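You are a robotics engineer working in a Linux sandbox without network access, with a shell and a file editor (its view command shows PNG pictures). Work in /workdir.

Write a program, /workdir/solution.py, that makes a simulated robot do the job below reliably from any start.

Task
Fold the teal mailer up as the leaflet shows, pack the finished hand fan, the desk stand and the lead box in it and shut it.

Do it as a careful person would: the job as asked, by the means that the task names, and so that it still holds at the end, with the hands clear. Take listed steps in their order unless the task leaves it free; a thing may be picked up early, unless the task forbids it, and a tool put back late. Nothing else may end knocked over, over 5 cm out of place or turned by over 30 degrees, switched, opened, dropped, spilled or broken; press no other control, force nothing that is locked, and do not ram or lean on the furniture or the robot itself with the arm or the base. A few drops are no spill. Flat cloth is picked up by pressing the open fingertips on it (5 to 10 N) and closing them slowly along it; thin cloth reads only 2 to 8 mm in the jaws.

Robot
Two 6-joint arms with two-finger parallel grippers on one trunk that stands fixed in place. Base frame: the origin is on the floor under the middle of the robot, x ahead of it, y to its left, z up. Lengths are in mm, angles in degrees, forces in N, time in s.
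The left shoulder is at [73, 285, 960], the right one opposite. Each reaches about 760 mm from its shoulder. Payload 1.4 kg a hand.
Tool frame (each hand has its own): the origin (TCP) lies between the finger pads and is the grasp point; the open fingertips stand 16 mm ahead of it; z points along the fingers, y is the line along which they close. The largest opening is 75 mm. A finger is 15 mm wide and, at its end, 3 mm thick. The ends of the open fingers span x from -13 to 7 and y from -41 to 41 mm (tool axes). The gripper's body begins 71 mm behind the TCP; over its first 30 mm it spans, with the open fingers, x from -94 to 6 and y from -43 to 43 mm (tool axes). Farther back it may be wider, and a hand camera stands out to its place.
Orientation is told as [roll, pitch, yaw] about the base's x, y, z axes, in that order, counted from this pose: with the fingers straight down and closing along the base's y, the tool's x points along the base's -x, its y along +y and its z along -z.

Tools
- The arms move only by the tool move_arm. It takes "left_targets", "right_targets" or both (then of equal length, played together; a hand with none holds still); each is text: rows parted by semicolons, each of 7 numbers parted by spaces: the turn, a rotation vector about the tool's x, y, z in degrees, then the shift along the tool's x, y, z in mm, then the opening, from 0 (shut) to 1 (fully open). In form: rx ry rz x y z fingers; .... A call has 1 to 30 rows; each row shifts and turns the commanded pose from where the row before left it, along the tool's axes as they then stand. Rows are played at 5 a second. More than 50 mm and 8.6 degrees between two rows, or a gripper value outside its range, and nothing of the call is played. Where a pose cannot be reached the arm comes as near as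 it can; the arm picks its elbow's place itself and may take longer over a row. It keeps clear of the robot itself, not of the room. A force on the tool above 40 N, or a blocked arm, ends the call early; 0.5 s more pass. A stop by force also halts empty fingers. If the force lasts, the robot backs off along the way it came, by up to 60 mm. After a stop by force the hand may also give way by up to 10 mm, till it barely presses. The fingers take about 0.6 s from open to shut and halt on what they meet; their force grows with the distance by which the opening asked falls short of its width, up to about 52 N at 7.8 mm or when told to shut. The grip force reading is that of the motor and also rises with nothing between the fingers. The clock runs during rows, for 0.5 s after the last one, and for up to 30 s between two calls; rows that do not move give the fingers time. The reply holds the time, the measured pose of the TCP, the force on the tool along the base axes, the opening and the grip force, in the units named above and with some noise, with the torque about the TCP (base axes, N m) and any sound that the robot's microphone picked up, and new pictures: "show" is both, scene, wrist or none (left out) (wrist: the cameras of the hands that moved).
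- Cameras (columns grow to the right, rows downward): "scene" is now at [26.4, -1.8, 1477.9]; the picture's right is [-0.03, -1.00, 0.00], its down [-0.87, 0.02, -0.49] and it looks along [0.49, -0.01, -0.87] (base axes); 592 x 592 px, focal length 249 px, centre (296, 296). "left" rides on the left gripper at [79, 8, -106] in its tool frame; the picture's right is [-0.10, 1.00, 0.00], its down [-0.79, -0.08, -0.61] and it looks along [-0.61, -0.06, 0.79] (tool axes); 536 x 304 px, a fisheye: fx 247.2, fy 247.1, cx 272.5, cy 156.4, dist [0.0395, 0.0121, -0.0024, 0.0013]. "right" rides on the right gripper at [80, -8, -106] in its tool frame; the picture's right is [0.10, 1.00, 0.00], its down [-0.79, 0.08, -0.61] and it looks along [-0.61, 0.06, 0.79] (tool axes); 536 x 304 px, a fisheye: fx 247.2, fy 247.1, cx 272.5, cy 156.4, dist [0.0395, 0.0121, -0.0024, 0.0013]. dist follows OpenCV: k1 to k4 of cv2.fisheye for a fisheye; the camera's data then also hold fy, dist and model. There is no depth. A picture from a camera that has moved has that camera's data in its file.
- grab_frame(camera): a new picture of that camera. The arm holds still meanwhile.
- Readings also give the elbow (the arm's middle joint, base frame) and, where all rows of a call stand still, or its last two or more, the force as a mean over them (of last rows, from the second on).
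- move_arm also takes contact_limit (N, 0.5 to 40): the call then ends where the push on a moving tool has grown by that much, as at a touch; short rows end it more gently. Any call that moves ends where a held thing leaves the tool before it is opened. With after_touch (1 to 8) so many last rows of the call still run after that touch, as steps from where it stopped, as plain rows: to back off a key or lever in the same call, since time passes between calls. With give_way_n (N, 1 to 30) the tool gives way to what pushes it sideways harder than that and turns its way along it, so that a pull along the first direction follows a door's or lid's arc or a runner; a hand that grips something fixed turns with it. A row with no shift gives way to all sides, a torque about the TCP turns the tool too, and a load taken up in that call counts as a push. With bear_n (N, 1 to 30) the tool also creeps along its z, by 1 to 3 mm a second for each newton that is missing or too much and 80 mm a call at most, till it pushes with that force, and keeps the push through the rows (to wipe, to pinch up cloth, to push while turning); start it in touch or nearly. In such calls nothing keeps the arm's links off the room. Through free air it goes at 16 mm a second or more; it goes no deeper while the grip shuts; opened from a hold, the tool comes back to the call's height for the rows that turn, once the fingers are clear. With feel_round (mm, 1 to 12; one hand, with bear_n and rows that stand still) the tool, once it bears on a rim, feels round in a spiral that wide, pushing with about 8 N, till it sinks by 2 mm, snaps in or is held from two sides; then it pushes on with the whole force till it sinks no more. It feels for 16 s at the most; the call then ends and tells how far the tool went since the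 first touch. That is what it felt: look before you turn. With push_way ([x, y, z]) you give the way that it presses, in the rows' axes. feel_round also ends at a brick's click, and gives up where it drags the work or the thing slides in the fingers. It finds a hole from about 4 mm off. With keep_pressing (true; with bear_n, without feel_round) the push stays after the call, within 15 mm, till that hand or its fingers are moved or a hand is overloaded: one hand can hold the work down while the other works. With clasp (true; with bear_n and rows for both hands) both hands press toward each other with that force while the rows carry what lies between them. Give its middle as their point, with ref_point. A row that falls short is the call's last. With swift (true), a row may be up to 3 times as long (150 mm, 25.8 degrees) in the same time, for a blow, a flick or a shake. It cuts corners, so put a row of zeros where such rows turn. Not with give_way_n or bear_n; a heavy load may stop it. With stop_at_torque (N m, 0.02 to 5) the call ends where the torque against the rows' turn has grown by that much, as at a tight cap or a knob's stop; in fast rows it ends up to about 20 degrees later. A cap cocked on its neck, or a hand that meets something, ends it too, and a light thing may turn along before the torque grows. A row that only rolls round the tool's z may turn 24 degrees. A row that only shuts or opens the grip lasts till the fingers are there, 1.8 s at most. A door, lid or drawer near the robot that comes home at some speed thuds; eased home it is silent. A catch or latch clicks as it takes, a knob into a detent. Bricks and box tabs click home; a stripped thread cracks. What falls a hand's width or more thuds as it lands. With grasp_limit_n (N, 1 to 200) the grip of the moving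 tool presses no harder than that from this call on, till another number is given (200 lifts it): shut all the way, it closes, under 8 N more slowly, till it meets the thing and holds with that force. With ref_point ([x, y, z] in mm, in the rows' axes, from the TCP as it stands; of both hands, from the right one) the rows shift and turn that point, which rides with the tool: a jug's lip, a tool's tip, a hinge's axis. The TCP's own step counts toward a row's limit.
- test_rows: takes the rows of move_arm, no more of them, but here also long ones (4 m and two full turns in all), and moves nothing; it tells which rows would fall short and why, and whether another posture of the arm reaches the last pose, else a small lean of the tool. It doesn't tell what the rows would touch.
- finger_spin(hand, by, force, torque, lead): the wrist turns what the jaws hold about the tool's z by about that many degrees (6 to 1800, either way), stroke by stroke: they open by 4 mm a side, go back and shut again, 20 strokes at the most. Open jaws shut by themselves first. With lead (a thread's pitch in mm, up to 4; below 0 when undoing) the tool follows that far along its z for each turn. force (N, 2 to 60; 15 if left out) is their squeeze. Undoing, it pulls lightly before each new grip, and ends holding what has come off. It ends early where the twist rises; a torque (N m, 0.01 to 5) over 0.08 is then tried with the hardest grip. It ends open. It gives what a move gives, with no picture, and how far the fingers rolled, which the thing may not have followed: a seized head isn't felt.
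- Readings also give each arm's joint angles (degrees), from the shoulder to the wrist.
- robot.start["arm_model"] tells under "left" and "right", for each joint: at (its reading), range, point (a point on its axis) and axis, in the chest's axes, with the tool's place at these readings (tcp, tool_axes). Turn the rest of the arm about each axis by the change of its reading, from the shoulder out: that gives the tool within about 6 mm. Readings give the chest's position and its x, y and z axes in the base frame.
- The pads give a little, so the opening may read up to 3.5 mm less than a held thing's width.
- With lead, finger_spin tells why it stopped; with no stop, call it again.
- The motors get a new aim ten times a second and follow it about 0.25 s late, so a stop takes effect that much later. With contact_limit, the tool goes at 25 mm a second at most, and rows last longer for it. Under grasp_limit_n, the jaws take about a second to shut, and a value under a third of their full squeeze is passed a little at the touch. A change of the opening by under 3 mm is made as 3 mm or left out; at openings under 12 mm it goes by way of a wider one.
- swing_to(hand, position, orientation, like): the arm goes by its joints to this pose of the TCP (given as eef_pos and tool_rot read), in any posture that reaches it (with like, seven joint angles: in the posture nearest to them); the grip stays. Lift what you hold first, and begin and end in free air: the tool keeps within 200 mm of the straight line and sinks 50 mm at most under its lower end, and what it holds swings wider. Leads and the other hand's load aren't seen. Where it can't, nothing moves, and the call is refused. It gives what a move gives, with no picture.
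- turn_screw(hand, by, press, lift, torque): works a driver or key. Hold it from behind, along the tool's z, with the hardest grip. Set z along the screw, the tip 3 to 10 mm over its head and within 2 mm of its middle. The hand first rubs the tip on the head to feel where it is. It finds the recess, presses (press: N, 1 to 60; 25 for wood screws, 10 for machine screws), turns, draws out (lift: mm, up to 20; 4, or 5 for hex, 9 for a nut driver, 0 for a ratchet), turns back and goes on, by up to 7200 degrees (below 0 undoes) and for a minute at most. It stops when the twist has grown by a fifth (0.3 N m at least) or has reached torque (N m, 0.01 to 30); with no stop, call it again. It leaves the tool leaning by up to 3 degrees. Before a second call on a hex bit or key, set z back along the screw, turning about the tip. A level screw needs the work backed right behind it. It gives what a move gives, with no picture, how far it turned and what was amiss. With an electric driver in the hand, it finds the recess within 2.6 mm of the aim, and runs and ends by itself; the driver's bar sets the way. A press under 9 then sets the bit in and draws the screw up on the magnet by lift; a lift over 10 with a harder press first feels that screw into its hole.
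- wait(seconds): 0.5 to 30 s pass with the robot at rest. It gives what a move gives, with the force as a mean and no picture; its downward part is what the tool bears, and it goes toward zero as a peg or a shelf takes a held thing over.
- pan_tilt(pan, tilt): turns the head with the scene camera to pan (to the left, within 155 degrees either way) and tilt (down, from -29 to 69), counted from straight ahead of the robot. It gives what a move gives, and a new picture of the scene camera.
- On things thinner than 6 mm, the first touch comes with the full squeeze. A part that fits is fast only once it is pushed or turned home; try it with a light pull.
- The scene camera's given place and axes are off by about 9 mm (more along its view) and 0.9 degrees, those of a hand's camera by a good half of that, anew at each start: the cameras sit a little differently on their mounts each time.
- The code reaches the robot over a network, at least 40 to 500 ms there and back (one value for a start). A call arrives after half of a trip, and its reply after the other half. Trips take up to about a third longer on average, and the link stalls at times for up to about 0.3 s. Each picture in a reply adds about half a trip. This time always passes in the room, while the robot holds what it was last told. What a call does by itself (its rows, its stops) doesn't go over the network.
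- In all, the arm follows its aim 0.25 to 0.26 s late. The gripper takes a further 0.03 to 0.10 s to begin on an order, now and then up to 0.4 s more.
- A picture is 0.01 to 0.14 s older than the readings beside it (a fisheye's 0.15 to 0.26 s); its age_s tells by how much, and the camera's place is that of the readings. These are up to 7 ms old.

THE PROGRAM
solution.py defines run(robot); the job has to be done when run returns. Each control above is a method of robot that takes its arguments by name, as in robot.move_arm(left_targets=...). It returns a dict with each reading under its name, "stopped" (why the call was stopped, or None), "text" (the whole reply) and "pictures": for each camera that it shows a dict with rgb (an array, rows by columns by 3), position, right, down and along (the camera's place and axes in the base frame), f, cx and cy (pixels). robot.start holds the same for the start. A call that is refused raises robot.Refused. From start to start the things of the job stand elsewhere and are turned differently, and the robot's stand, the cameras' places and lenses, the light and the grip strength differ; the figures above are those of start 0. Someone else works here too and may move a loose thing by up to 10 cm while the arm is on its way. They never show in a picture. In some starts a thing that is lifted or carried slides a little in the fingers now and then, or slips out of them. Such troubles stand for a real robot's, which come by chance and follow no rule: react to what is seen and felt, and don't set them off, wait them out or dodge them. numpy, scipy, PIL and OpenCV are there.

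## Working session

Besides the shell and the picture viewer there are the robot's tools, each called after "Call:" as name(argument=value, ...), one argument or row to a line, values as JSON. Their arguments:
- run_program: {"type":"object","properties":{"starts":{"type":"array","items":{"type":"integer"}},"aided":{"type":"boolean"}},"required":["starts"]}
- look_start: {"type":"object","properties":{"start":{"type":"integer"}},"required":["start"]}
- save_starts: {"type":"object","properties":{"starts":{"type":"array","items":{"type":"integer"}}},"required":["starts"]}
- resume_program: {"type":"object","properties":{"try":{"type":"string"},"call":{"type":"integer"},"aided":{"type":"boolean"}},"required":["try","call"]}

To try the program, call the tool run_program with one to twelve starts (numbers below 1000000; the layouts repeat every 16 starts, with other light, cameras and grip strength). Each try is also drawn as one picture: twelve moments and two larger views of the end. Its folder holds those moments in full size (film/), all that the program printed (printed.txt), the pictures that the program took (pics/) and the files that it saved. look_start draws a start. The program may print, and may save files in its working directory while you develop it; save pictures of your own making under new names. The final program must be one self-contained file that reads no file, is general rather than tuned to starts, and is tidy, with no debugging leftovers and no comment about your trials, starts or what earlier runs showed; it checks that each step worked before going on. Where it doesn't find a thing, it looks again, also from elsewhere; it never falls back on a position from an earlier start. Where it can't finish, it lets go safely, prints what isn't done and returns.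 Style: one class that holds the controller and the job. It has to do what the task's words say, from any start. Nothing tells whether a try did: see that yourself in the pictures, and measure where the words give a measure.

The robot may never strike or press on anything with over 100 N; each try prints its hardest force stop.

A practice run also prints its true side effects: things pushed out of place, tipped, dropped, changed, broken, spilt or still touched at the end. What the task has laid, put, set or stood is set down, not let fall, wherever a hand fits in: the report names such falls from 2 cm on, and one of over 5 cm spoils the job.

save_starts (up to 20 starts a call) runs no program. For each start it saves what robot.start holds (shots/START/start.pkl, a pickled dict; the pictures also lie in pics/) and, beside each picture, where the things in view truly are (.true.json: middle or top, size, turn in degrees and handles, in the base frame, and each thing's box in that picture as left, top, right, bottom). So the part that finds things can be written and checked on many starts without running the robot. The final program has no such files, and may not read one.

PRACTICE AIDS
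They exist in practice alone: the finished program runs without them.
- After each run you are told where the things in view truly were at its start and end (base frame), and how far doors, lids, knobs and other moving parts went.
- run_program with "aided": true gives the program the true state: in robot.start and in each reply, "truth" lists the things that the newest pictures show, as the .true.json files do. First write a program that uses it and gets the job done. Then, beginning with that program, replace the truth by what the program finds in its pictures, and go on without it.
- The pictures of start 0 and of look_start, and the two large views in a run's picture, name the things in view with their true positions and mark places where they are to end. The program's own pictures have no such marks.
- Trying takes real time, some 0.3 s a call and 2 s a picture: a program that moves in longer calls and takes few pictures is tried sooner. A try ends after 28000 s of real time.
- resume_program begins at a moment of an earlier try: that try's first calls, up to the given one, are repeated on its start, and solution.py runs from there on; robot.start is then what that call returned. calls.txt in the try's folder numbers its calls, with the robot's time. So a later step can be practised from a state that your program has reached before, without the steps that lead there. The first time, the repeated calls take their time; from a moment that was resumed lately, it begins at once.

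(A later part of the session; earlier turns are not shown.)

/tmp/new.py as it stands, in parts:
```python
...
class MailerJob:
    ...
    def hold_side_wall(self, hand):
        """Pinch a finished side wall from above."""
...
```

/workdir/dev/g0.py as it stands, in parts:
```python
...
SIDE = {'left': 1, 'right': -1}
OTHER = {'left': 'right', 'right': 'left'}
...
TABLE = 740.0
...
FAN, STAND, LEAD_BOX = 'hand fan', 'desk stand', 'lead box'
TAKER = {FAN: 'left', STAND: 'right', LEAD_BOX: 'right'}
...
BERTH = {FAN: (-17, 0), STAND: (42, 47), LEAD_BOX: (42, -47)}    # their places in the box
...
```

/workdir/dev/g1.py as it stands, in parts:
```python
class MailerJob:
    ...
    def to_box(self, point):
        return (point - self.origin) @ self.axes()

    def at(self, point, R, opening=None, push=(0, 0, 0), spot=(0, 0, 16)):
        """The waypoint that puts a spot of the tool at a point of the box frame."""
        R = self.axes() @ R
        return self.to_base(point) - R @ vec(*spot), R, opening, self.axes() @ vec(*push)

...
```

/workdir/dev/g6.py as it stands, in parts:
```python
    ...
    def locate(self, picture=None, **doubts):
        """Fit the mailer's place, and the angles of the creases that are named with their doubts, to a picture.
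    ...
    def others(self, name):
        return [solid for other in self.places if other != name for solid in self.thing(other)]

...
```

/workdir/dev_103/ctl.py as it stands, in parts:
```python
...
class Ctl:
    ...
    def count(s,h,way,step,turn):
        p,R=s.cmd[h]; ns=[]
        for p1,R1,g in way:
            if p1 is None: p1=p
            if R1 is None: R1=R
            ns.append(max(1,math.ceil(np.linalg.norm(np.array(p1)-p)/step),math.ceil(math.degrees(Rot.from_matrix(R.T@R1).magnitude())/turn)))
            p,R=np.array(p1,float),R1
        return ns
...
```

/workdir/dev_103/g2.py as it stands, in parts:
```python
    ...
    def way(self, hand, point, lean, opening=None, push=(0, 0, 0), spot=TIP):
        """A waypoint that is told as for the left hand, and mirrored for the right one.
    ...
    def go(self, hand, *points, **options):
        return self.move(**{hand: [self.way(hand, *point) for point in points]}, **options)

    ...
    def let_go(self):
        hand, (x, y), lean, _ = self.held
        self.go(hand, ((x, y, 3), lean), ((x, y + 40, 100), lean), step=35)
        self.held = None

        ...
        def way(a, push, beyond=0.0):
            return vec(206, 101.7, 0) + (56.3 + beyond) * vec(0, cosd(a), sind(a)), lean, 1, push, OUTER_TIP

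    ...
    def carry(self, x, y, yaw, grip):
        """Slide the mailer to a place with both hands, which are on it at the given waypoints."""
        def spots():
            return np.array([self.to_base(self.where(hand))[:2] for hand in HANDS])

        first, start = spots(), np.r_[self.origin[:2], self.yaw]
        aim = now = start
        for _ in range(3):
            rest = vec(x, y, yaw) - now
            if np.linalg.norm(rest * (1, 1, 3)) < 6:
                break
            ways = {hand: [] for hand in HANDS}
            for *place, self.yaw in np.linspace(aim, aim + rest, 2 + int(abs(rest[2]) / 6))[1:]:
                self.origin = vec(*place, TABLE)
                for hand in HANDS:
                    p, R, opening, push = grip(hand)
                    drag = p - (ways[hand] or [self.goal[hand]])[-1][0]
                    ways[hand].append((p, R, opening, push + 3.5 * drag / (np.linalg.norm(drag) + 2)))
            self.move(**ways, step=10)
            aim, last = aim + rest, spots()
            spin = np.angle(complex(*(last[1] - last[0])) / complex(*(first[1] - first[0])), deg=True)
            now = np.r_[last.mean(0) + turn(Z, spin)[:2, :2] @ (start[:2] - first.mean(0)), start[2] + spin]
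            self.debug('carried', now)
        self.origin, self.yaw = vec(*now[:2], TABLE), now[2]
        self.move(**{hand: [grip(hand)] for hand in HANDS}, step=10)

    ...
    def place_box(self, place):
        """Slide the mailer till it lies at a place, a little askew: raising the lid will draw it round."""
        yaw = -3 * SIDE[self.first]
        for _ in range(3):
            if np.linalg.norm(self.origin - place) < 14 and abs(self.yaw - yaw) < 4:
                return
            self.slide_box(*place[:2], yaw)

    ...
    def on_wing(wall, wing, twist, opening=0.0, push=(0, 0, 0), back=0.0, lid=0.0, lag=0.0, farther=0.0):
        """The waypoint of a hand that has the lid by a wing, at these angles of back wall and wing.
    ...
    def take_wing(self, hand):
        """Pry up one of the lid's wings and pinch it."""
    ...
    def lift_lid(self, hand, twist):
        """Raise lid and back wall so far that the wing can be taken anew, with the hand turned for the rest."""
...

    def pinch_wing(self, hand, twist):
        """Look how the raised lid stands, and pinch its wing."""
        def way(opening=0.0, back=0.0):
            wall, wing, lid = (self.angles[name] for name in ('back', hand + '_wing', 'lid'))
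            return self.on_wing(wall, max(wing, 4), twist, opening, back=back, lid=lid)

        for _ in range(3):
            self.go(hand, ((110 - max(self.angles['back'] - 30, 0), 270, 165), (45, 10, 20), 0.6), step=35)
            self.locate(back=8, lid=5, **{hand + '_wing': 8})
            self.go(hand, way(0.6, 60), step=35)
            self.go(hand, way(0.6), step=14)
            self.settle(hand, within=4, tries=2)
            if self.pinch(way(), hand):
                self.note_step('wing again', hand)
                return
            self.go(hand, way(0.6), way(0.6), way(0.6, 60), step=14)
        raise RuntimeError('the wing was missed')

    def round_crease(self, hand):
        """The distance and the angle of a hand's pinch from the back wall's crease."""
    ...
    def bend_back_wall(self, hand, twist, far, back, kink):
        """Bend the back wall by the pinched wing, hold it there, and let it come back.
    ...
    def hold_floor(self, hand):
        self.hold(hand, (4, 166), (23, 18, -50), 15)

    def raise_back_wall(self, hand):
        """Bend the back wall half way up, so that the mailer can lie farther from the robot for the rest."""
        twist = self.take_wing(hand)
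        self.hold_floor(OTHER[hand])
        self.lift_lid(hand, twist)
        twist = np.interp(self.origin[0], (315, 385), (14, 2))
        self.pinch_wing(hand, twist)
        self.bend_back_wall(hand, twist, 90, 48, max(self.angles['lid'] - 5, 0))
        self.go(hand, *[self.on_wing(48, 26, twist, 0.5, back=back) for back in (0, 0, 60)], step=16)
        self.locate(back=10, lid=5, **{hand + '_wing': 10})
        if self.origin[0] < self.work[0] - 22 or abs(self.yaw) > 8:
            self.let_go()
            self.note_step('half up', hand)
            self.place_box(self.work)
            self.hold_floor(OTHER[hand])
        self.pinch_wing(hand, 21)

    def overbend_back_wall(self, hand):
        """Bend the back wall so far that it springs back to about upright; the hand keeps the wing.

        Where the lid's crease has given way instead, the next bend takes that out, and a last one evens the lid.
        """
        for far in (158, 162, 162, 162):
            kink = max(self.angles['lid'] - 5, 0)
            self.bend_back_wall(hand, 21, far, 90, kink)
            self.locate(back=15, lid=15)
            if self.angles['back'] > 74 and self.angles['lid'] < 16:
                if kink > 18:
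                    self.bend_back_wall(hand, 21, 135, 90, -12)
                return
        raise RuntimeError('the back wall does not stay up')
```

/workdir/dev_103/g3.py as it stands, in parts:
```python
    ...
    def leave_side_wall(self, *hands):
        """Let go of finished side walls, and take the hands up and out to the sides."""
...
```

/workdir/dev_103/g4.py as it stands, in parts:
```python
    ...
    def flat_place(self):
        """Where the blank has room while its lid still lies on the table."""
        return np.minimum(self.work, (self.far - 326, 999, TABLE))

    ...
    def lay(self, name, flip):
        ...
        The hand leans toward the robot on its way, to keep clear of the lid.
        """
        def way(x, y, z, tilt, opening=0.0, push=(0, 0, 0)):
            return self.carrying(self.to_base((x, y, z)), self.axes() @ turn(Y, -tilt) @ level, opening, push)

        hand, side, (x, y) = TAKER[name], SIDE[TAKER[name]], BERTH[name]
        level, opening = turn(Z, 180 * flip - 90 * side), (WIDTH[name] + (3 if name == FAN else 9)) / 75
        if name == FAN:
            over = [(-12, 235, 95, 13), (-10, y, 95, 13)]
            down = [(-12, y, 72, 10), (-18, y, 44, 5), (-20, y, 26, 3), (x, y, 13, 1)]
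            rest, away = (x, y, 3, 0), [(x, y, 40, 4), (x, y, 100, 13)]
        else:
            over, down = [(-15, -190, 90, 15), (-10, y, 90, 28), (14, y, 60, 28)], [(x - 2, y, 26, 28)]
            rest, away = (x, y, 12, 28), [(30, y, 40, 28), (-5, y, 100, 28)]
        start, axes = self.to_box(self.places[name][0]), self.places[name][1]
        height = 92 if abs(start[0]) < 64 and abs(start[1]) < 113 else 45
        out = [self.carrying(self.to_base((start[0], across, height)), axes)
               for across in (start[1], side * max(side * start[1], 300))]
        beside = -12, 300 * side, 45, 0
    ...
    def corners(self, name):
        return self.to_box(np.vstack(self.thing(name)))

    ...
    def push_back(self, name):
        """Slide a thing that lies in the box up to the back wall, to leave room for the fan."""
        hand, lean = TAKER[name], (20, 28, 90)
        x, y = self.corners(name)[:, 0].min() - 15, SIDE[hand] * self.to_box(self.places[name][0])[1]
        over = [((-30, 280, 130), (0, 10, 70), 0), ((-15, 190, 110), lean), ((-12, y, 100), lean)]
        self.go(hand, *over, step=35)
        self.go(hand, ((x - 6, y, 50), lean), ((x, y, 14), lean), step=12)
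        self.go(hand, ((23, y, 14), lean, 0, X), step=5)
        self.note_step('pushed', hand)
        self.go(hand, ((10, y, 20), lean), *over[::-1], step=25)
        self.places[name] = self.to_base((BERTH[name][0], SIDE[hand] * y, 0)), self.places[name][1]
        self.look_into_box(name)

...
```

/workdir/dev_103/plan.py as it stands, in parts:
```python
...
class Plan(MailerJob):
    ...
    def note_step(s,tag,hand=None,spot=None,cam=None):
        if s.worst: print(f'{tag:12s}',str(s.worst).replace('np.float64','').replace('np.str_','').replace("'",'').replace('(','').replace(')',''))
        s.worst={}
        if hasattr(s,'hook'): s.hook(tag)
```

```bash
cd /workdir && for d in $(ls -d runs/09[0-9]_* runs/10[0-9]_* | sort -V); do f=$d/log.txt; [ -f $f ] || continue; n=$(grep -c 'pushed' $f); m=$(grep -c 'MARK pack_things' $f); [ "$m" != "0" ] && echo -n "$(basename $d):$n "; done; echo; for d in $(ls -d runs/09[0-9]_* runs/10[0-9]_* | sort -V); do f=$d/log.txt; [ -f $f ] || continue; grep -q pushed $f && { echo "## $d"; grep -B4 -A5 'pushed' $f | cut -c1-200; }; done | tail -80
```

```text
093_start29:0 093_start36:0 093_start39:0 093_start41:0 093_start42:0 093_start43:0 093_start44:0 093_start45:0 093_start46:0 093_start47:0 093_start48:0 099_start44:1 099_start49:0 099_start50:0 099_start51:1 099_start52:0 099_start53:0 099_start54:0 099_start55:1 099_start56:0 099_start57:1 099_start58:0 099_start59:0 100_start51:0 100_start57:1 100_start60:0 100_start61:0 100_start62:1 100_start64:0 100_start65:1 100_start66:0 100_start67:1 100_start68:0 100_start69:0 
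   items {' fan': (313, 342, 22, 39, 0), 'tand': (43, 55, 16, -90, 0), ' box': (43, -42, 14, -89, 0)}
  spot[334] lead box scene [440.4 -83.9  90.4] d= [ 4.7 -1.3] 0.4 q 0.74 0.08
aside hand fan (0, -45, -10) [715.3 299.4 740. ] [448. 320. 740.] 0
## runs/099_start51
  locate[330] d= [ 1.3 -0.5] -1.0 q 0.82 0.05  | box 376 51 741 -1 0 lfe=90 liw=98 low=90 lwt=81 riw=97 row=90 rwt=82  tabl=105.9,0.6 tabr=105.8,0.4
  spot[330] lead box scene [420.    9.8 -92.3] d= [ 5.  -0.9] -0.3 q 0.66 0.08
   items {' fan': (145, 354, 22, 104, 0), 'tand': (36, 48, 16, -93, 0), ' box': (40, -40, 14, -91, 0)}
  spot[331] desk stand scene [418.2 100.  -93.1] d= [5.1 1.4] 0.9 q 0.9 0.1
[334] pushed: r [23.6 45.2 13.6] e=[ 0.6 -5.1 -0.4] r=1.3 F=[-1.5 -2.9  0.8] o=0.0
  locate[336] d= [ 1.3 -0.6] -0.0 q 0.83 0.05  | box 377 51 741 -2 0 lfe=90 liw=98 low=90 lwt=81 riw=97 row=90 rwt=82  tabl=105.9,0.6 tabr=105.8,0.5
  spot[336] desk stand scene [422.2 100.5 -93. ] d= [4.2 0.9] 0.0 q 0.9 0.11
   items {' fan': (138, 356, 22, 105, 0), 'tand': (39, 49, 16, -91, 0), ' box': (40, -40, 14, -90, 0)}
  spot[337] lead box scene [421.    9.8 -93.9] d= [ 5.  -0.9] -1.9 q 0.69 0.09
  spot[341] hand fan left [527.7 404.8 102.8] d= [0.7 2.2] -0.2 q 0.78 0.04
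## runs/099_start55
  locate[310] d= [ 0.  -0.5] -0.1 q 0.83 0.05  | box 389 45 741 1 0 lbe=90 lfe=90 liw=99 low=90 lwt=80 rbe=90 riw=99 row=90 rwt=81  tabl=105.9,0.7 tabr=105.9,0.6
  spot[310] lead box scene [436.8   3.1  92.3] d= [ 4.  -0.9] -0.7 q 0.73 0.1
   items {' fan': (144, 358, 22, 101, 0), 'tand': (36, 49, 16, 88, 0), ' box': (42, -42, 14, 92, 0)}
  spot[311] desk stand scene [428.5  95.9  88.7] d= [3.7 0.9] -0.3 q 0.92 0.11
[314] pushed: r [23.7 48.8 14.8] e=[ 0.7 -1.9  0.8] r=0.6 F=[-3.4 -2.7  1. ] o=0.6
  locate[316] d= [ 0.2 -0.6] -0.1 q 0.83 0.05  | box 389 45 741 1 0 lbe=90 lfe=90 liw=99 low=90 lwt=80 rbe=90 riw=99 row=90 rwt=81  tabl=105.9,0.7 tabr=105.9,0.6
  spot[316] desk stand scene [435.4  97.4  91.3] d= [3.6 1.3] 0.3 q 0.86 0.07
   items {' fan': (144, 358, 22, 101, 0), 'tand': (43, 50, 16, 90, 0), ' box': (42, -42, 14, 92, 0)}
  spot[317] lead box scene [437.    3.1  92.7] d= [ 4.2 -1. ] -0.3 q 0.74 0.1
  spot[321] hand fan left [528.6 407.4 102.5] d= [0.8 2.3] 0.5 q 0.73 0.02
## runs/099_start57
  locate[371] d= [0.7 0.5] -0.4 q 0.82 0.05  | box 377 52 741 -1 0 bw=89 fw=89 l=4 riw=97 row=90 rwt=82  tabl=105.9,0.7 tabr=105.8,0.5
  spot[371] lead box scene [421.    5.4  88.9] d= [ 5.1 -0.6] -1.1 q 0.66 0.07
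   items {' fan': (144, 353, 22, 106, 0), 'tand': (37, 57, 16, 87, 0), ' box': (39, -44, 14, -89, 0)}
  spot[372] desk stand scene [419.1 108.7  87.4] d= [3.2 1.7] 1.4 q 0.88 0.1
[375] pushed: r [22.9 59.3 19. ] e=[-0.1  1.4  5. ] r=0.4 F=[-2.6 -3.   2.7] o=0.0
  locate[377] d= [-0.1  1. ] -1.1 q 0.83 0.05  | box 387 47 741 0 0 bw=89 fw=90 l=3 riw=98 row=90 rwt=82  tabl=105.9,0.7 tabr=105.8,0.5
  spot[377] desk stand scene [429.3 105.   85.8] d= [3.3 2. ] -0.2 q 0.87 0.1
   items {' fan': (140, 355, 22, 105, 0), 'tand': (38, 57, 16, 86, 0), ' box': (39, -44, 14, -90, 0)}
  spot[378] lead box scene [430.9   1.3  89.3] d= [ 3.9 -0.7] -0.7 q 0.73 0.1
  spot[381] hand fan left [529.8 404.  104.5] d= [1.9 3. ] -0.5 q 0.83 0.04
## runs/100_start57
  locate[328] d= [0.7 0.2] -0.8 q 0.82 0.06  | box 383 56 741 1 0 lbe=90 liw=98 low=90 lwt=81 riw=98 row=90 rwt=81  tabl=105.9,0.6 tabr=105.9,0.6
  spot[328] lead box scene [430.2  15.3  91.4] d= [ 4.3 -0.8] 0.4 q 0.74 0.11
   items {' fan': (150, 346, 22, 105, 0), 'tand': (33, 52, 16, 84, 0), ' box': (41, -40, 14, -90, 0)}
  spot[329] desk stand scene [419.3 109.6  85.9] d= [3.4 1.4] 0.9 q 0.88 0.09
[332] pushed: r [21.3 56.  17.8] e=[-1.7  2.1  3.8] r=0.5 F=[-3.5 -2.8  1. ] o=0.0
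  locate[334] d= [0.4 0. ] -0.9 q 0.83 0.05  | box 395 54 741 2 0 lbe=90 liw=98 low=90 lwt=81 riw=98 row=90 rwt=81  tabl=105.9,0.6 tabr=105.9,0.6
  spot[334] desk stand scene [431.3 108.6  86.9] d= [3.5 1.5] 0.9 q 0.89 0.1
   items {' fan': (144, 346, 22, 104, 0), 'tand': (34, 53, 16, 84, 0), ' box': (42, -40, 14, -90, 0)}
  spot[335] lead box scene [442.5  14.5  92.4] d= [3.7 0.3] 0.4 q 0.76 0.11
  spot[339] hand fan left [528.3 406.2 105.6] d= [0.5 2. ] -0.4 q 0.82 0.04
## runs/100_start62
  locate[328] d= [2.4 1.2] 0.4 q 0.83 0.06  | box 381 -43 741 0 0 lbe=90 lfe=90 liw=97 low=90 lwt=82 rbe=90 riw=99 row=90 rwt=80  tabl=105.8,0.5 tabr=105.9,0.7
  spot[328] lead box scene [429.8 -88.9  90.4] d= [ 4.3 -1.2] 0.4 q 0.75 0.11
   items {' fan': (141, 360, 22, -90, 0), 'tand': (37, 53, 16, -93, 0), ' box': (44, -44, 14, 90, 0)}
  spot[329] desk stand scene [423.8   9.9 -91.9] d= [5.3 0.7] 1.1 q 0.88 0.11
[332] pushed: r [23.6 50.5 15.4] e=[ 0.6 -1.9  1.4] r=0.6 F=[-2.1 -1.3  1. ] o=0.0
  locate[334] d= [1.6 1. ] 0.9 q 0.81 0.06  | box 383 -43 741 -1 0 lbe=90 lfe=90 liw=97 low=90 lwt=82 rbe=90 riw=99 row=90 rwt=80  tabl=105.8,0.5 tabr=105.9,0.7
  spot[334] desk stand scene [427.    9.9 -93.6] d= [5.4 0.7] 0.4 q 0.88 0.11
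   items {' fan': (133, 362, 22, -89, 0), 'tand': (37, 54, 16, -93, 0), ' box': (44, -43, 14, 91, 0)}
  spot[335] lead box scene [431.8 -89.6  90.2] d= [ 5.3 -1.9] 0.2 q 0.75 0.13
  spot[338] hand fan left [523.7 318.4 -89.5] d= [1.2 2.2] 0.5 q 0.82 0.03
## runs/100_start65
  locate[377] d= [-0.3  1.1] -0.6 q 0.82 0.05  | box 381 56 741 0 0 bw=90 fw=89 l=4 riw=97 row=90 rwt=83  tabr=105.8,0.4
  spot[377] lead box scene [423.5  13.9  92.1] d= [ 3.5 -0.2] 1.1 q 0.76 0.11
   items {' fan': (143, 344, 22, -91, 0), 'tand': (38, 51, 16, -94, 0), ' box': (38, -42, 14, 91, 0)}
  spot[378] desk stand scene [423.6 109.7  86.1] d= [3.7 2.5] 0.1 q 0.88 0.11
[381] pushed: r [23.6 47.3 10.5] e=[ 0.6 -5.5 -3.5] r=1.0 F=[-2.1 -2.7  1.3] o=0.0
  locate[383] d= [0.3 1.7] -0.4 q 0.83 0.06  | box 379 56 741 0 0 bw=90 fw=90 l=4 riw=97 row=90 rwt=83  tabr=105.8,0.4
  spot[383] desk stand scene [423.7 110.4  86.4] d= [3.7 2.3] 0.4 q 0.88 0.11
   items {' fan': (145, 344, 22, -91, 0), 'tand': (40, 52, 16, -94, 0), ' box': (39, -42, 14, 91, 0)}
  spot[384] lead box scene [422.8  14.1  91. ] d= [3.8 0. ] 0.0 q 0.71 0.12
  spot[387] hand fan left [527.7 400.2 -91.2] d= [2.8 0.1] -0.2 q 0.71 0.02
## runs/100_start67
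  locate[363] d= [ 0.6 -1. ] -0.6 q 0.84 0.04  | box 381 57 741 2 0 bw=89 fw=90 riw=98 row=90 rwt=82  tabl=105.8,0.5 tabr=105.8,0.5
  spot[363] lead box scene [427.2  16.5  90.5] d= [ 4.5 -0.5] -1.5 q 0.68 0.08
   items {' fan': (159, 342, 22, 102, 0), 'tand': (34, 53, 16, -93, 0), ' box': (41, -42, 14, -90, 0)}
  spot[364] desk stand scene [417.2 112.8 -90.6] d= [4.5 0.8] 0.4 q 0.87 0.08
[367] pushed: r [24.1 54.  14.9] e=[ 1.1 -0.8  0.9] r=0.6 F=[-2.5 -2.7  0.7] o=0.7
  locate[369] d= [ 0.5 -1. ] -0.8 q 0.84 0.04  | box 385 57 741 2 0 bw=89 fw=90 riw=98 row=90 rwt=82  tabl=105.8,0.5 tabr=105.8,0.5
  spot[369] desk stand scene [426.4 114.1 -89.7] d= [3.7 1.1] 0.3 q 0.91 0.1
   items {' fan': (155, 342, 22, 102, 0), 'tand': (40, 54, 16, -92, 0), ' box': (41, -42, 14, -90, 0)}
  spot[370] lead box scene [431.6  16.5  92.2] d= [ 4.9 -0.5] 0.2 q 0.67 0.08
  spot[373] hand fan left [531.1 406.7 103.6] d= [3.4 1.7] -0.4 q 0.78 0.03
```

```bash
cd /workdir && for d in $(ls -d runs/099_* runs/10[0-9]_* | sort -V); do f=$d/log.txt; [ -f $f ] || continue; echo "## $d $(grep -m1 survey $f)"; grep -A2 -m1 'bw 64' $f | grep locate | cut -c1-170 | head -1; grep -A1 -m1 '\] back:' $f | grep locate | cut -c1-170; done | head -120
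```

```text
## runs/099_start44 survey [385. -45. 740.] 760.0
  locate[138] d= [ 2.  -0.3] -0.3 q 0.92 0.04 back=17-3 lid=0+2 left_wing=31+0 | box 384 -44 742 1 0 bw=17 lwing=31 rwt=2 
  locate[148] d= [ 0.9 -0.2] 0.3 q 0.92 0.04 back=17+17 lid=1+1 left_wing=18+1 | box 377 -41 742 3 0 lwing=18 rwt=2 
## runs/099_start49 survey [385.  56. 740.] 764.0
  locate[187] d= [1.3 1.5] -0.0 q 0.92 0.03 back=22-3 lid=1+1 right_wing=31+1 | box 391 64 742 5 0 bw=22 rwing=31 
  locate[198] d= [1.  0.5] -0.6 q 0.91 0.03 back=22+11 lid=1+2 right_wing=17+4 | box 383 62 742 3 0 rwing=17 
## runs/099_start50 survey [385. -45. 740.] 660.0
  locate[152] d= [ 0.8 -1.1] 0.1 q 0.91 0.04 back=21-3 lid=0+3 left_wing=31-0 | box 327 -45 742 2 0 bw=21 lwing=31 
  locate[162] d= [ 0.8 -0.2] -0.3 q 0.9 0.03 back=21+13 lid=1+2 left_wing=16+3 | box 319 -43 742 5 0 lwing=16 
## runs/099_start51 survey [385.  56. 740.] 712.0
  locate[174] d= [2.7 0.2] -0.3 q 0.91 0.03 back=18-3 lid=-0+3 right_wing=31+1 | box 379 56 742 -1 0 bw=18 lwt=2 rwing=31 
  locate[184] d= [ 1.5 -0.3] 0.2 q 0.9 0.03 back=18+17 lid=1+3 right_wing=18+5 | box 372 54 742 -4 0 lwt=2 rwing=18 
## runs/099_start52 survey [385.  45. 740.] 712.0
  locate[168] d= [2.8 0.2] -0.1 q 0.91 0.04 back=20-4 lid=-1+5 right_wing=32+1 | box 371 43 742 0 0 bw=20 lwt=2 rwing=32 
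  locate[178] d= [ 2.8 -0.3] -0.3 q 0.9 0.04 back=20+13 lid=1+3 right_wing=15+6 | box 362 41 742 -3 0 lwt=2 rwing=15 
## runs/099_start53 survey [385.  45. 740.] 760.0
  locate[136] d= [2.7 0.6] -0.3 q 0.91 0.05 back=19-5 lid=1+4 right_wing=32+3 | box 384 44 742 4 0 bw=19 rwing=32 
  locate[146] d= [1.6 0.7] -0.3 q 0.91 0.04 back=19+11 lid=0+3 right_wing=15+2 | box 376 40 742 1 0 rwing=15 
## runs/099_start54 survey [385. -45. 740.] 656.0
  locate[165] d= [ 1.4 -0.3] -0.2 q 0.91 0.03 back=20-1 lid=0+4 left_wing=32-1 | box 327 -51 742 -2 0 bw=20 lwing=32 
  locate[175] d= [1.4 0.1] 0.2 q 0.91 0.02 back=20+14 lid=5-1 left_wing=15+3 | box 317 -48 742 1 0 lwing=15 l=5 
## runs/099_start55 survey [385.  45. 740.] 764.0
  locate[155] d= [1.  0.5] 0.1 q 0.92 0.04 back=18-1 lid=0+3 right_wing=32+0 | box 385 46 742 -1 0 bw=18 rwing=32 
  locate[165] d= [0.9 0.4] -0.5 q 0.92 0.03 back=18+16 lid=4-0 right_wing=18+2 | box 377 43 742 -3 0 l=4 rwing=18 
## runs/099_start56 survey [385.  52. 740.] 708.0
  locate[148] d= [ 2.6 -0.3] -0.1 q 0.91 0.03 back=18-1 lid=1+2 right_wing=31+0 | box 369 56 742 -1 0 bw=18 rwing=31 
  locate[158] d= [ 2.  -0.2] -0.9 q 0.9 0.03 back=18+17 lid=4-2 right_wing=18+3 | box 361 53 742 -3 0 l=4 rwing=18 
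## runs/099_start57 survey [385.  52. 740.] 716.0
  locate[166] d= [1.4 1.1] -0.9 q 0.9 0.04 back=19-2 lid=0+4 right_wing=31+1 | box 388 68 742 9 0 bw=19 rwing=31 
  locate[176] d= [1.7 0.5] -0.5 q 0.89 0.03 back=19+15 lid=3-1 right_wing=12+8 | box 378 62 742 5 0 l=3 rwing=12 
## runs/099_start58 survey [385. 100. 740.] 760.0
  locate[182] d= [2.5 0.8] -0.6 q 0.92 0.04 back=21-3 lid=2+2 right_wing=31+1 | box 395 115 742 -1 0 bw=21 rwing=31 
  locate[192] d= [ 1.9 -0.4] -0.2 q 0.91 0.04 back=21+13 lid=2+2 right_wing=17+4 | box 387 113 742 -4 0 rwing=17 
## runs/099_start59 survey [385.  45. 740.] 708.0
  locate[138] d= [2.3 1.7] -0.8 q 0.9 0.04 back=20-3 lid=0+4 right_wing=32+1 | box 382 44 742 5 0 bw=20 rwing=32 
  locate[148] d= [2.2 1.4] -0.7 q 0.89 0.04 back=20+15 lid=2-0 right_wing=16+5 | box 374 40 742 2 0 l=2 rwing=16 
## runs/100_start51 survey [385.  56. 740.] 708.0
  locate[186] d= [2.6 0. ] -0.1 q 0.91 0.03 back=19-2 lid=-0+2 right_wing=31+1 | box 374 57 742 -1 0 bw=19 lwt=2 rwing=31 
  locate[196] d= [ 2.1 -0. ] -0.0 q 0.9 0.03 back=19+17 lid=1+2 right_wing=16+5 | box 365 54 742 -4 0 lwt=2 rwing=16 
## runs/100_start57 survey [385.  52. 740.] 716.0
  locate[168] d= [1.6 0.4] -0.4 q 0.9 0.04 back=19-2 lid=0+3 right_wing=31+1 | box 387 66 742 7 0 bw=19 rwing=31 
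  locate[179] d= [1.4 0.2] -0.4 q 0.89 0.03 back=19+14 lid=4-2 right_wing=13+7 | box 379 61 742 4 0 l=4 rwing=13 
## runs/100_start60 survey [385. -45. 740.] 764.0
  locate[138] d= [ 1.6 -0.1] 0.1 q 0.92 0.04 back=16-0 lid=0+4 left_wing=31+1 | box 383 -45 742 1 0 bw=16 lwing=31 rwt=2 
  locate[148] d= [ 0.7 -0.7] -0.1 q 0.92 0.04 back=16+18 lid=5-3 left_wing=17+1 | box 375 -42 742 4 0 lwing=17 l=5 rwt=2 
## runs/100_start61 survey [385. 100. 740.] 708.0
  locate[145] d= [2.5 0.1] -0.2 q 0.9 0.04 back=22-4 lid=1+3 right_wing=31+1 | box 382 116 742 8 0 bw=22 rwing=31 
  locate[157] d= [ 2.5 -0.2] -0.1 q 0.89 0.04 back=22+12 lid=1+4 right_wing=18+4 | box 377 111 742 6 0 rwing=18 
## runs/100_start62 survey [385. -45. 740.] 660.0
  locate[156] d= [ 2.7 -0.5] 0.5 q 0.9 0.04 back=19-3 lid=0+4 left_wing=31-0 | box 330 -48 742 0 0 bw=19 lwing=31 
  locate[166] d= [ 2.4 -0.3] -0.1 q 0.9 0.04 back=19+13 lid=3+0 left_wing=14+5 | box 320 -46 742 4 0 lwing=14 l=3 
## runs/100_start63 survey [385. -45. 740.] 708.0
  locate[149] d= [ 2.5 -0.3] 0.4 q 0.9 0.04 back=16-1 lid=0+5 left_wing=31+1 | box 396 -66 742 -5 0 bw=16 lwing=31 
  locate[161] d= [ 2.1 -0.2] 0.5 q 0.89 0.03 back=16+16 lid=7-4 left_wing=16+3 | box 387 -61 742 -2 0 lwing=16 l=7 
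## runs/100_start64 survey [385. -45. 740.] 812.0
  locate[146] d= [-1.5 -0.7] 0.3 q 0.92 0.04 back=20+2 lid=1+2 left_wing=31+3 | box 404 -69 742 -4 0 bw=20 lwing=31 
  locate[156] d= [-1.7 -0.5] 0.8 q 0.93 0.03 back=20+16 lid=6-3 left_wing=18+4 | box 398 -65 742 -2 0 lwing=18 l=6 
## runs/100_start65 survey [385.  56. 740.] 764.0
  locate[177] d= [2.7 1.5] -0.0 q 0.92 0.04 back=17-1 lid=0+5 right_wing=31+1 | box 395 72 742 8 0 bw=17 rwing=31 
  locate[188] d= [1.7 0.8] -0.3 q 0.91 0.04 back=17+14 lid=7-4 right_wing=16+5 | box 386 67 742 5 0 l=7 rwing=16 
## runs/100_start66 survey [385. -45. 740.] 660.0
  locate[155] d= [ 0.9 -0.9] 0.0 q 0.91 0.03 back=21-3 lid=-0+4 left_wing=31+0 | box 330 -42 742 2 0 bw=21 lwing=31 rwt=2 
  locate[165] d= [ 0.3 -0.2] -0.3 q 0.9 0.03 back=21+13 lid=1+1 left_wing=17+4 | box 323 -40 742 5 0 lwing=17 rwt=2 
## runs/100_start67 survey [385.  56. 740.] 708.0
  locate[186] d= [ 1.9 -0.1] 0.2 q 0.91 0.03 back=18-1 lid=0+2 right_wing=31+1 | box 381 56 742 -1 0 bw=18 lwt=2 rwing=31 
  locate[196] d= [2.3 0.1] -0.5 q 0.9 0.03 back=18+16 lid=3+0 right_wing=17+4 | box 372 53 742 -3 0 lwt=2 l=3 rwing=17 
## runs/100_start68 survey [385.  45. 740.] 708.0
  locate[175] d= [ 2.8 -0.3] -0.3 q 0.9 0.04 back=19-2 lid=-0+4 right_wing=32-0 | box 367 44 742 0 0 bw=19 lwt=2 rwing=32 
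  locate[185] d= [ 1.9 -0.8] -0.3 q 0.89 0.04 back=19+13 lid=3+0 right_wing=15+3 | box 359 42 742 -3 0 lwt=2 l=3 rwing=15 
## runs/100_start69 survey [385.  45. 740.] 760.0
  locate[140] d= [2.7 0.6] -0.3 q 0.92 0.04 back=19-3 lid=0+2 right_wing=32+0 | box 385 42 742 4 0 bw=19 rwing=32 
  locate[150] d= [2.  0.3] -0.2 q 0.92 0.04 back=19+12 lid=0+2 right_wing=18+1 | box 377 39 742 1 0 rwing=18 
## runs/101_start63 
## runs/102_start63 
## runs/105_start208 survey [385. -45. 740.] 812.0
  locate[150] d= [-1.1  0.1] 0.6 q 0.93 0.03 back=18+2 lid=1+4 left_wing=31+3 | box 402 -73 741 -4 0 bw=18 lwing=31 
  locate[160] d= [-1.4 -0. ] 0.4 q 0.93 0.03 back=18+16 lid=8-4 left_wing=19+4 | box 398 -69 741 -2 0 lwing=19 l=8 
## runs/105_start224 survey [385. -45. 740.] 808.0
  locate[186] d= [ 1.2 -0.4] 0.8 q 0.92 0.04 back=16+0 lid=-0+4 left_wing=50-22 | box 431 -59 742 -12 0 bw=16 rwt=2 
## runs/105_start240 survey [385. -45. 740.] 808.0
  locate[154] d= [-0.2 -0.3] 0.1 q 0.93 0.03 back=20-1 lid=0+4 left_wing=31+1 | box 409 -67 742 -5 0 bw=20 lwing=31 
  locate[165] d= [-1.3 -0.5] 0.6 q 0.93 0.03 back=20+13 lid=3-1 left_wing=18+4 | box 403 -62 742 -3 0 lwing=18 l=3 rwt=2 
```

```bash
cd /workdir && python3 - <<'EOF'
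import re
def sub(f,a,b):
    s=open(f).read(); assert s.count(a)==1,(f,a,s.count(a)); open(f,'w').write(s.replace(a,b))

sub('dev/g4.py','''        """Where the blank has room while its lid still lies on the table."""
        return np.minimum(self.work, (self.far - 326, 999, TABLE))''',
'''        """Where the blank has room, and its wings are well within reach, while its lid still lies on the table."""
        return np.minimum(self.work - 17 * X, (self.far - 326, 999, TABLE))''')

sub('dev/g4.py','''            over = [(-12, 235, 95, 13), (-10, y, 95, 13)]
            down = [(-12, y, 72, 10), (-18, y, 44, 5), (-20, y, 26, 3), (x, y, 13, 1)]
''','''            tight = np.clip(24 - self.to_box(np.vstack(self.others(FAN)))[:, 0].min(), 0, 5)
            over = [(-12, 235, 95, 13), (-10, y, 95, 13)]
            down = [(-12, y, 72, 10), (-18 - tight, y, 44, 5), (-20 - tight, y, 26, 3), (x, y, 13, 1)]
''')

sub('dev/g4.py','''        """Slide a thing that lies in the box up to the back wall, to leave room for the fan."""
        hand, lean = TAKER[name], (20, 28, 90)
        x, y = self.corners(name)[:, 0].min() - 15, SIDE[hand] * self.to_box(self.places[name][0])[1]
        over = [((-30, 280, 130), (0, 10, 70), 0), ((-15, 190, 110), lean), ((-12, y, 100), lean)]
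        self.go(hand, *over, step=35)
''','''        """Slide a thing up to the back wall, to leave room for the fan; the other hand holds the box."""
        hand, lean = 'left' if BERTH[name][1] > 0 else 'right', (20, 28, 90)
        x, y = self.corners(name)[:, 0].min() - 15, SIDE[hand] * self.to_box(self.places[name][0])[1]
        over = [((-30, 280, 130), (0, 10, 70), 0), ((-15, 190, 110), lean), ((-12, y, 100), lean)]
        self.hold_side_wall(OTHER[hand])
        self.go(hand, *over, step=35)
''')
sub('dev/g4.py','''        self.go(hand, ((10, y, 20), lean), *over[::-1], step=25)
''','''        self.go(hand, ((10, y, 20), lean), *over[::-1], step=25)
        self.leave_side_wall(OTHER[hand])
''')

sub('dev/g2.py','''    def pinch_wing(self, hand, twist):
        """Look how the raised lid stands, and pinch its wing."""
''','''    def look_at_wing(self, hand):
        """See how the raised lid stands, with the hand beside it."""
        self.go(hand, ((110 - max(self.angles['back'] - 30, 0), 270, 165), (45, 10, 20), 0.6), step=35)
        self.locate(back=8, lid=5, **{hand + '_wing': 8})

    def pinch_wing(self, hand, twist):
        """Pinch the raised lid's wing, which has just been looked at."""
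''')
sub('dev/g2.py','''        for _ in range(3):
            self.go(hand, ((110 - max(self.angles['back'] - 30, 0), 270, 165), (45, 10, 20), 0.6), step=35)
            self.locate(back=8, lid=5, **{hand + '_wing': 8})
            self.go(hand, way(0.6, 60), step=35)
''','''        for _ in range(3):
            self.go(hand, way(0.6, 60), step=35)
''')
sub('dev/g2.py','''            self.go(hand, way(0.6), way(0.6), way(0.6, 60), step=14)
        raise RuntimeError('the wing was missed')
''','''            self.go(hand, way(0.6), way(0.6), way(0.6, 60), step=14)
            self.look_at_wing(hand)
        raise RuntimeError('the wing was missed')
''')
sub('dev/g3.py','''            self.pinch_wing(hand, 21)
''','''            self.look_at_wing(hand)
            self.pinch_wing(hand, 21)
''')
sub('dev/g2.py','''    def raise_back_wall(self, hand):
        """Bend the back wall half way up, so that the mailer can lie farther from the robot for the rest."""
        twist = self.take_wing(hand)
        self.hold_floor(OTHER[hand])
        self.lift_lid(hand, twist)
        twist = np.interp(self.origin[0], (315, 385), (14, 2))
        self.pinch_wing(hand, twist)
        self.bend_back_wall(hand, twist, 90, 48, max(self.angles['lid'] - 5, 0))
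        self.go(hand, *[self.on_wing(48, 26, twist, 0.5, back=back) for back in (0, 0, 60)], step=16)
        self.locate(back=10, lid=5, **{hand + '_wing': 10})
        if self.origin[0] < self.work[0] - 22 or abs(self.yaw) > 8:
            self.let_go()
            self.note_step('half up', hand)
            self.place_box(self.work)
            self.hold_floor(OTHER[hand])
        self.pinch_wing(hand, 21)
''','''    def line_up(self, hand, place):
        """Look at the mailer, and slide it to a place where it lies far from it or askew; the other hand holds it."""
        self.look_at_wing(hand)
        if abs(self.origin[0] - place[0]) > 22 or abs(self.yaw) > 8:
            self.let_go()
            self.note_step('line up', hand)
            self.place_box(place)
            self.hold_floor(OTHER[hand])
            self.look_at_wing(hand)

    def raise_back_wall(self, hand):
        """Bend the back wall half way up, so that the mailer can lie farther from the robot for the rest."""
        twist = self.take_wing(hand)
        self.hold_floor(OTHER[hand])
        self.lift_lid(hand, twist)
        for _ in range(3):
            self.line_up(hand, self.flat_place())
            twist = np.interp(self.origin[0], (315, 385), (14, 2))
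            self.pinch_wing(hand, twist)
            self.bend_back_wall(hand, twist, 90, 48, max(self.angles['lid'] - 5, 0))
            self.go(hand, *[self.on_wing(48, 26, twist, 0.5, back=back) for back in (0, 0, 60)], step=16)
            self.locate(back=10, lid=5, **{hand + '_wing': 10})
            if self.angles['back'] > 25:
                return
        raise RuntimeError('the back wall does not come up')
''')
sub('dev/g2.py','''        for far in (158, 162, 162, 162):
            kink = max(self.angles['lid'] - 5, 0)
''','''        for far in (158, 162, 162, 162):
            if not 1 < self.reading[hand + '_opening'] < 6:
                self.line_up(hand, self.work)
                self.pinch_wing(hand, 21)
            kink = max(self.angles['lid'] - 5, 0)
''')
EOF
sed -n '/def overbend_back_wall/,$p' dev/g2.py; for d in runs/100_start6[1-4]; do grep -A16 -m1 '\] back:' $d/log.txt | cut -c1-170; echo; done | head -90
```

```text
    def overbend_back_wall(self, hand):
        """Bend the back wall so far that it springs back to about upright; the hand keeps the wing.

        Where the lid's crease has given way instead, the next bend takes that out, and a last one evens the lid.
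        """
        for far in (158, 162, 162, 162):
            if not 1 < self.reading[hand + '_opening'] < 6:
                self.line_up(hand, self.work)
                self.pinch_wing(hand, 21)
            kink = max(self.angles['lid'] - 5, 0)
            self.bend_back_wall(hand, 21, far, 90, kink)
            self.locate(back=15, lid=15)
            if self.angles['back'] > 74 and self.angles['lid'] < 16:
                if kink > 18:
                    self.bend_back_wall(hand, 21, 135, 90, -12)
                return
        raise RuntimeError('the back wall does not stay up')

[155] back: r [ 146.7 -117.   103.8] e=[-1.7 -2.7 -0.8] r=1.9 F=[-2.6 -1.8  2.5] o=2.1
  locate[157] d= [ 2.5 -0.2] -0.1 q 0.89 0.04 back=22+12 lid=1+4 right_wing=18+4 | box 377 111 742 6 0 rwing=18 
  locate[159] d= [ 2.5 -0.1] -0.1 q 0.89 0.04 back=38-4 lid=1+4 right_wing=18+4 | box 377 111 742 6 0 bw=38 rwing=18 
[164] wing again: r [ 150.4 -112.4   77.6] e=[-4.8  3.   3.6] r=10.6 F=[ 1.   0.8 -0.7] o=2.1
[165] bw 68 at 73 -2.0: r [ 100.9 -112.2  117.2] e=[-1.6  3.7  8.5] r=1.8 F=[ 5.6 -1.5  0.3] o=2.1
[166] bw 92 at 91 -1.8: r [  60.7 -115.1  120.2] e=[1.7 1.3 4.7] r=2.0 F=[ 4.9 -0.1  0.4] o=2.1
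[167] bw 116 at 115 -1.2: r [  12.3 -115.6  110.7] e=[-1.9  0.8  6.3] r=2.6 F=[ 2.4 -4.   3.1] o=2.1
[168] bw 140 at 139 -1.0: r [ -32.  -115.8   80.3] e=[-9.5  0.5  3.8] r=2.4 F=[-4.7 -5.1 13.7] o=2.1
[169] bw 158 at 153 1.1: r [ -48.  -115.7   56.6] e=[-6.7  0.4 10. ] r=3.9 F=[-4.9 -6.9 15.5] o=2.1
[171] held: r [ -57.1 -116.5   42.7] e=[-13.6  -0.3   1.7] r=3.4 F=[-1.7 -4.8 12.5] o=2.1
[172] back: r [  59.9 -113.1  123.9] e=[-3.6  3.4  8.3] r=3.2 F=[-2.7 -0.2  1.7] o=2.1
  locate[173] d= [4.2 0.2] 0.9 q 0.9 0.05 back=38+49 lid=2+1 | box 372 110 745 4 2 lbe=-20 lwt=2 l=2 rbe=-20 
== MARK back wall call 173 t 348.6
[175] tipped: r [ 154.6 -113.1   82.1] e=[2.4 2.  3.8] r=2.0 F=[-4.2  0.9  1.4] o=2.1
  locate[176] d= [ 2.5 -1.5] 0.6 q 0.92 0.04 floor=35+1 back=72-2 | box 366 97 781 4 35 bw=72 lbe=-3 rbe=-10 rwing=27 
[179] front pinch: l [-52.5  59.2 110.6] e=[10.6 -2.3  9.3] r=2.6 F=[-1.  -1.2 -1.9] o=2.1
  locate[182] d= [ 0.7 -0.1] -0.2 q 0.74 0.04 back=78-1 right_wing=5+5 | box 358 95 741 3 0 bw=78 fw=89 lbe=-11 rwing=5 

[164] back: l [141.2 118.2 100.8] e=[-2.3  3.8  1.5] r=2.0 F=[-1.6  1.1  1.8] o=2.2
  locate[166] d= [ 2.4 -0.3] -0.1 q 0.9 0.04 back=19+13 lid=3+0 left_wing=14+5 | box 320 -46 742 4 0 lwing=14 l=3 
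[167] half up: l [148.4 158.4 122.6] e=[-3.9  1.8 -3.1] r=1.2 F=[ 1.  -0.4 -1.9] o=37.1
  locate[169] d= [ 2.5 -0.3] -0.3 q 0.92 0.03  | box 320 -46 742 4 0 lwing=14 
carried [373.1 -46.2  -3.2]
carried [384.3 -45.7  -4.2]
  locate[177] d= [ 3.4 -0.5] -0.0 q 0.9 0.04  | box 370 -43 742 -2 0 lwing=14 
[177] slid: l [  3.8 196.  111.2] e=[ 1.7 -3.3  1.2] r=0.7 F=[-0.3 -0.3 -0.9] o=0.0
  locate[184] d= [ 3.5 -0.6] 0.3 q 0.87 0.04 back=31-2 lid=3-0 left_wing=14+5 | box 371 -41 742 -2 0 bw=31 lwing=14 
[188] wing again: l [161.5 112.9  71.9] e=[-1.3 -2.8  8.5] r=9.0 F=[ 3.9 -0.7 -0.2] o=2.2
[189] bw 62 at 67 -2.0: l [114.  111.1 114.7] e=[-1.4 -4.5  5.4] r=1.4 F=[ 5.  -0.1 -0.1] o=2.2
[190] bw 86 at 88 -2.0: l [ 69.4 116.1 124.8] e=[-1.2 -0.3  4. ] r=1.4 F=[4.  1.  0.3] o=2.2
[191] bw 110 at 110 -2.0: l [ 19.3 118.2 118.1] e=[-3.7  1.7  4.1] r=2.2 F=[2.2 4.9 3.4] o=2.2
[192] bw 134 at 133 -1.5: l [-27.6 116.2  97. ] e=[-9.3 -0.1  8.3] r=2.6 F=[-5.3  5.4 13.5] o=2.2
[193] bw 158 at 154 -0.1: l [-60.7 113.3  58.4] e=[-14.3  -2.9   9.7] r=3.7 F=[-3.   8.4 13. ] o=2.2
[195] held: l [-64.8 112.   52.6] e=[-16.1  -4.2   9.8] r=4.1 F=[-3.3  5.1 12.7] o=2.2
[196] back: l [ 53.6 112.2 133.4] e=[-9.9 -4.3 12.3] r=4.4 F=[-3.5  1.7  2.2] o=2.2

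[159] back: l [146.1 120.4  95.1] e=[-1.1  6.2 -8.2] r=4.0 F=[-5.3  1.4  1.4] o=2.0
  locate[161] d= [ 2.1 -0.2] 0.5 q 0.89 0.03 back=16+16 lid=7-4 left_wing=16+3 | box 387 -61 742 -2 0 lwing=16 l=7 
  locate[163] d= [ 2.1 -0.2] 0.5 q 0.89 0.03 back=31-0 lid=7-3 left_wing=16+2 | box 387 -61 742 -2 0 bw=31 lwing=16 l=7 
[168] wing again: l [153.2 112.2  66.9] e=[-6.  -3.5 -1.9] r=13.4 F=[-1.1 -0.   0.2] o=2.2
[169] bw 62 at 64 -0.7: l [128.2 116.7 124.5] e=[17.6  1.1 24.3] r=4.6 F=[7.1 3.5 2.4] o=2.2
[170] bw 86 at 88 -1.4: l [ 68.5 121.1 107.4] e=[-1.3  4.7 -3.1] r=4.6 F=[4.1 1.5 0.8] o=2.0
[171] bw 110 at 109 -0.9: l [ 26.6 121.1 107.2] e=[0.  4.6 3. ] r=3.4 F=[3.1 3.6 7.3] o=2.0
[172] bw 134 at 130 0.9: l [-17.  116.3  96.4] e=[-5.9 -0.  15.1] r=3.9 F=[-4.9  7.6 17.3] o=2.2
[173] bw 158 at 154 2.4: l [-54.3 112.3  56. ] e=[-17.5  -3.9  11.2] r=4.4 F=[-5.3  6.7 15.6] o=2.2
[175] held: l [-62.4 113.   44.8] e=[-23.5  -3.2   5.4] r=4.2 F=[-3.3  3.3 13.7] o=2.2
[176] back: l [ 54.8 110.5 124. ] e=[-8.7 -6.  13.3] r=6.7 F=[-3.6  2.   4.3] o=2.0
  locate[177] d= [ 5.7 -1.3] -1.9 q 0.91 0.06 back=31+48 lid=4+3 | box 373 -63 750 3 4 lbe=-17 lwing=-6 l=4 rbe=-17 rfe=3 row=3 
== MARK back wall call 177 t 290.5
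[179] tipped: l [152.9 115.1  75.1] e=[ 0.8 -0.1 -3.1] r=1.5 F=[-4.6  0.3  0.5] o=2.0
  locate[180] d= [3.1 0.7] 0.2 q 0.93 0.04 floor=37+2 back=71-1 | box 362 -32 784 -8 37 bw=71 lbe=-12 lwing=28 l=-2 rbe=-3 
[183] front pinch: r [-53.  -51.2 114. ] e=[ 6.2 10.3  7.8] r=2.3 F=[ 0.1 -0.6 -0.6] o=2.2
  locate[186] d= [ 0.4 -0. ] 0.7 q 0.7 0.03 back=75-2 left_wing=3+5 | box 348 -43 741 -8 0 bw=75 fw=90 lwing=3 rbe=-10 

[154] back: l [148.1 122.  101.8] e=[-4.5  7.7 -7.4] r=2.0 F=[-3.8  0.9  0.7] o=2.1
  locate[156] d= [-1.7 -0.5] 0.8 q 0.93 0.03 back=20+16 lid=6-3 left_wing=18+4 | box 398 -65 742 -2 0 lwing=18 l=6 
  locate[158] d= [-1.4 -0.5] 0.8 q 0.93 0.03 back=34+1 lid=6-3 left_wing=18+6 | box 398 -65 742 -2 0 bw=34 lwing=18 l=6 
[163] wing again: l [152.2 115.8  67.6] e=[-1.4  0.6 -8.4] r=7.5 F=[ 1.1 -1.3  0.8] o=2.1
[164] bw 62 at 65 -1.1: l [125.8 120.5 124.2] e=[15.2  4.8 24. ] r=5.1 F=[5.7 2.9 2.7] o=2.1
[165] bw 86 at 89 -2.0: l [ 66.8 125.  100.5] e=[ -3.1   8.6 -10.1] r=4.0 F=[ 4.8  1.1 -0.3] o=2.1
[166] bw 110 at 110 -2.0: l [ 25.9 124.8 100.4] e=[-0.6  8.3 -3.9] r=2.9 F=[2.7 2.  3.8] o=2.1
[167] bw 134 at 131 -0.8: l [-13.7 120.4  87.8] e=[-2.6  4.1  6.4] r=1.3 F=[-3.1  4.  11.5] o=2.1
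[168] bw 158 at 154 0.9: l [-41.6 118.7  51. ] e=[-4.7  2.5  6.2] r=2.6 F=[-3.7  5.4 13.4] o=2.1
[170] held: l [-49.2 119.4  39. ] e=[-10.2   3.3  -0.5] r=2.1 F=[-2.   3.6 12.2] o=2.1
[171] back: l [ 56.3 116.4 116.1] e=[-7.2 -0.1  5.3] r=2.9 F=[-4.1  1.6  1.8] o=2.1
  locate[172] d= [ 4.5 -1.4] -1.6 q 0.9 0.04 back=34+47 lid=6+2 | box 385 -65 748 3 3 lbe=-14 lwing=-4 l=6 rbe=-14 rfe=3 row=3 
== MARK back wall call 172 t 297.3
[174] tipped: l [154.9 117.1  80.4] e=[2.8 2.  2.1] r=1.8 F=[-3.8  0.4  0.1] o=2.1
  locate[175] d= [5.2 2.1] -0.4 q 0.95 0.04 floor=38+1 back=71+4 | box 376 -40 788 -5 38 bw=71 lbe=-14 lwing=26 l=2 rbe=-3 
[178] front pinch: r [-53.6 -57.3 112.6] e=[5.7 4.2 6.5] r=2.0 F=[-1.5 -1.3  0.5] o=2.1
  locate[181] d= [-0.8 -0. ] 0.8 q 0.71 0.04 back=74+0 left_wing=4+1 | box 363 -54 741 -5 0 bw=74 fw=89 lwing=4 l=3 rbe=-8 
```

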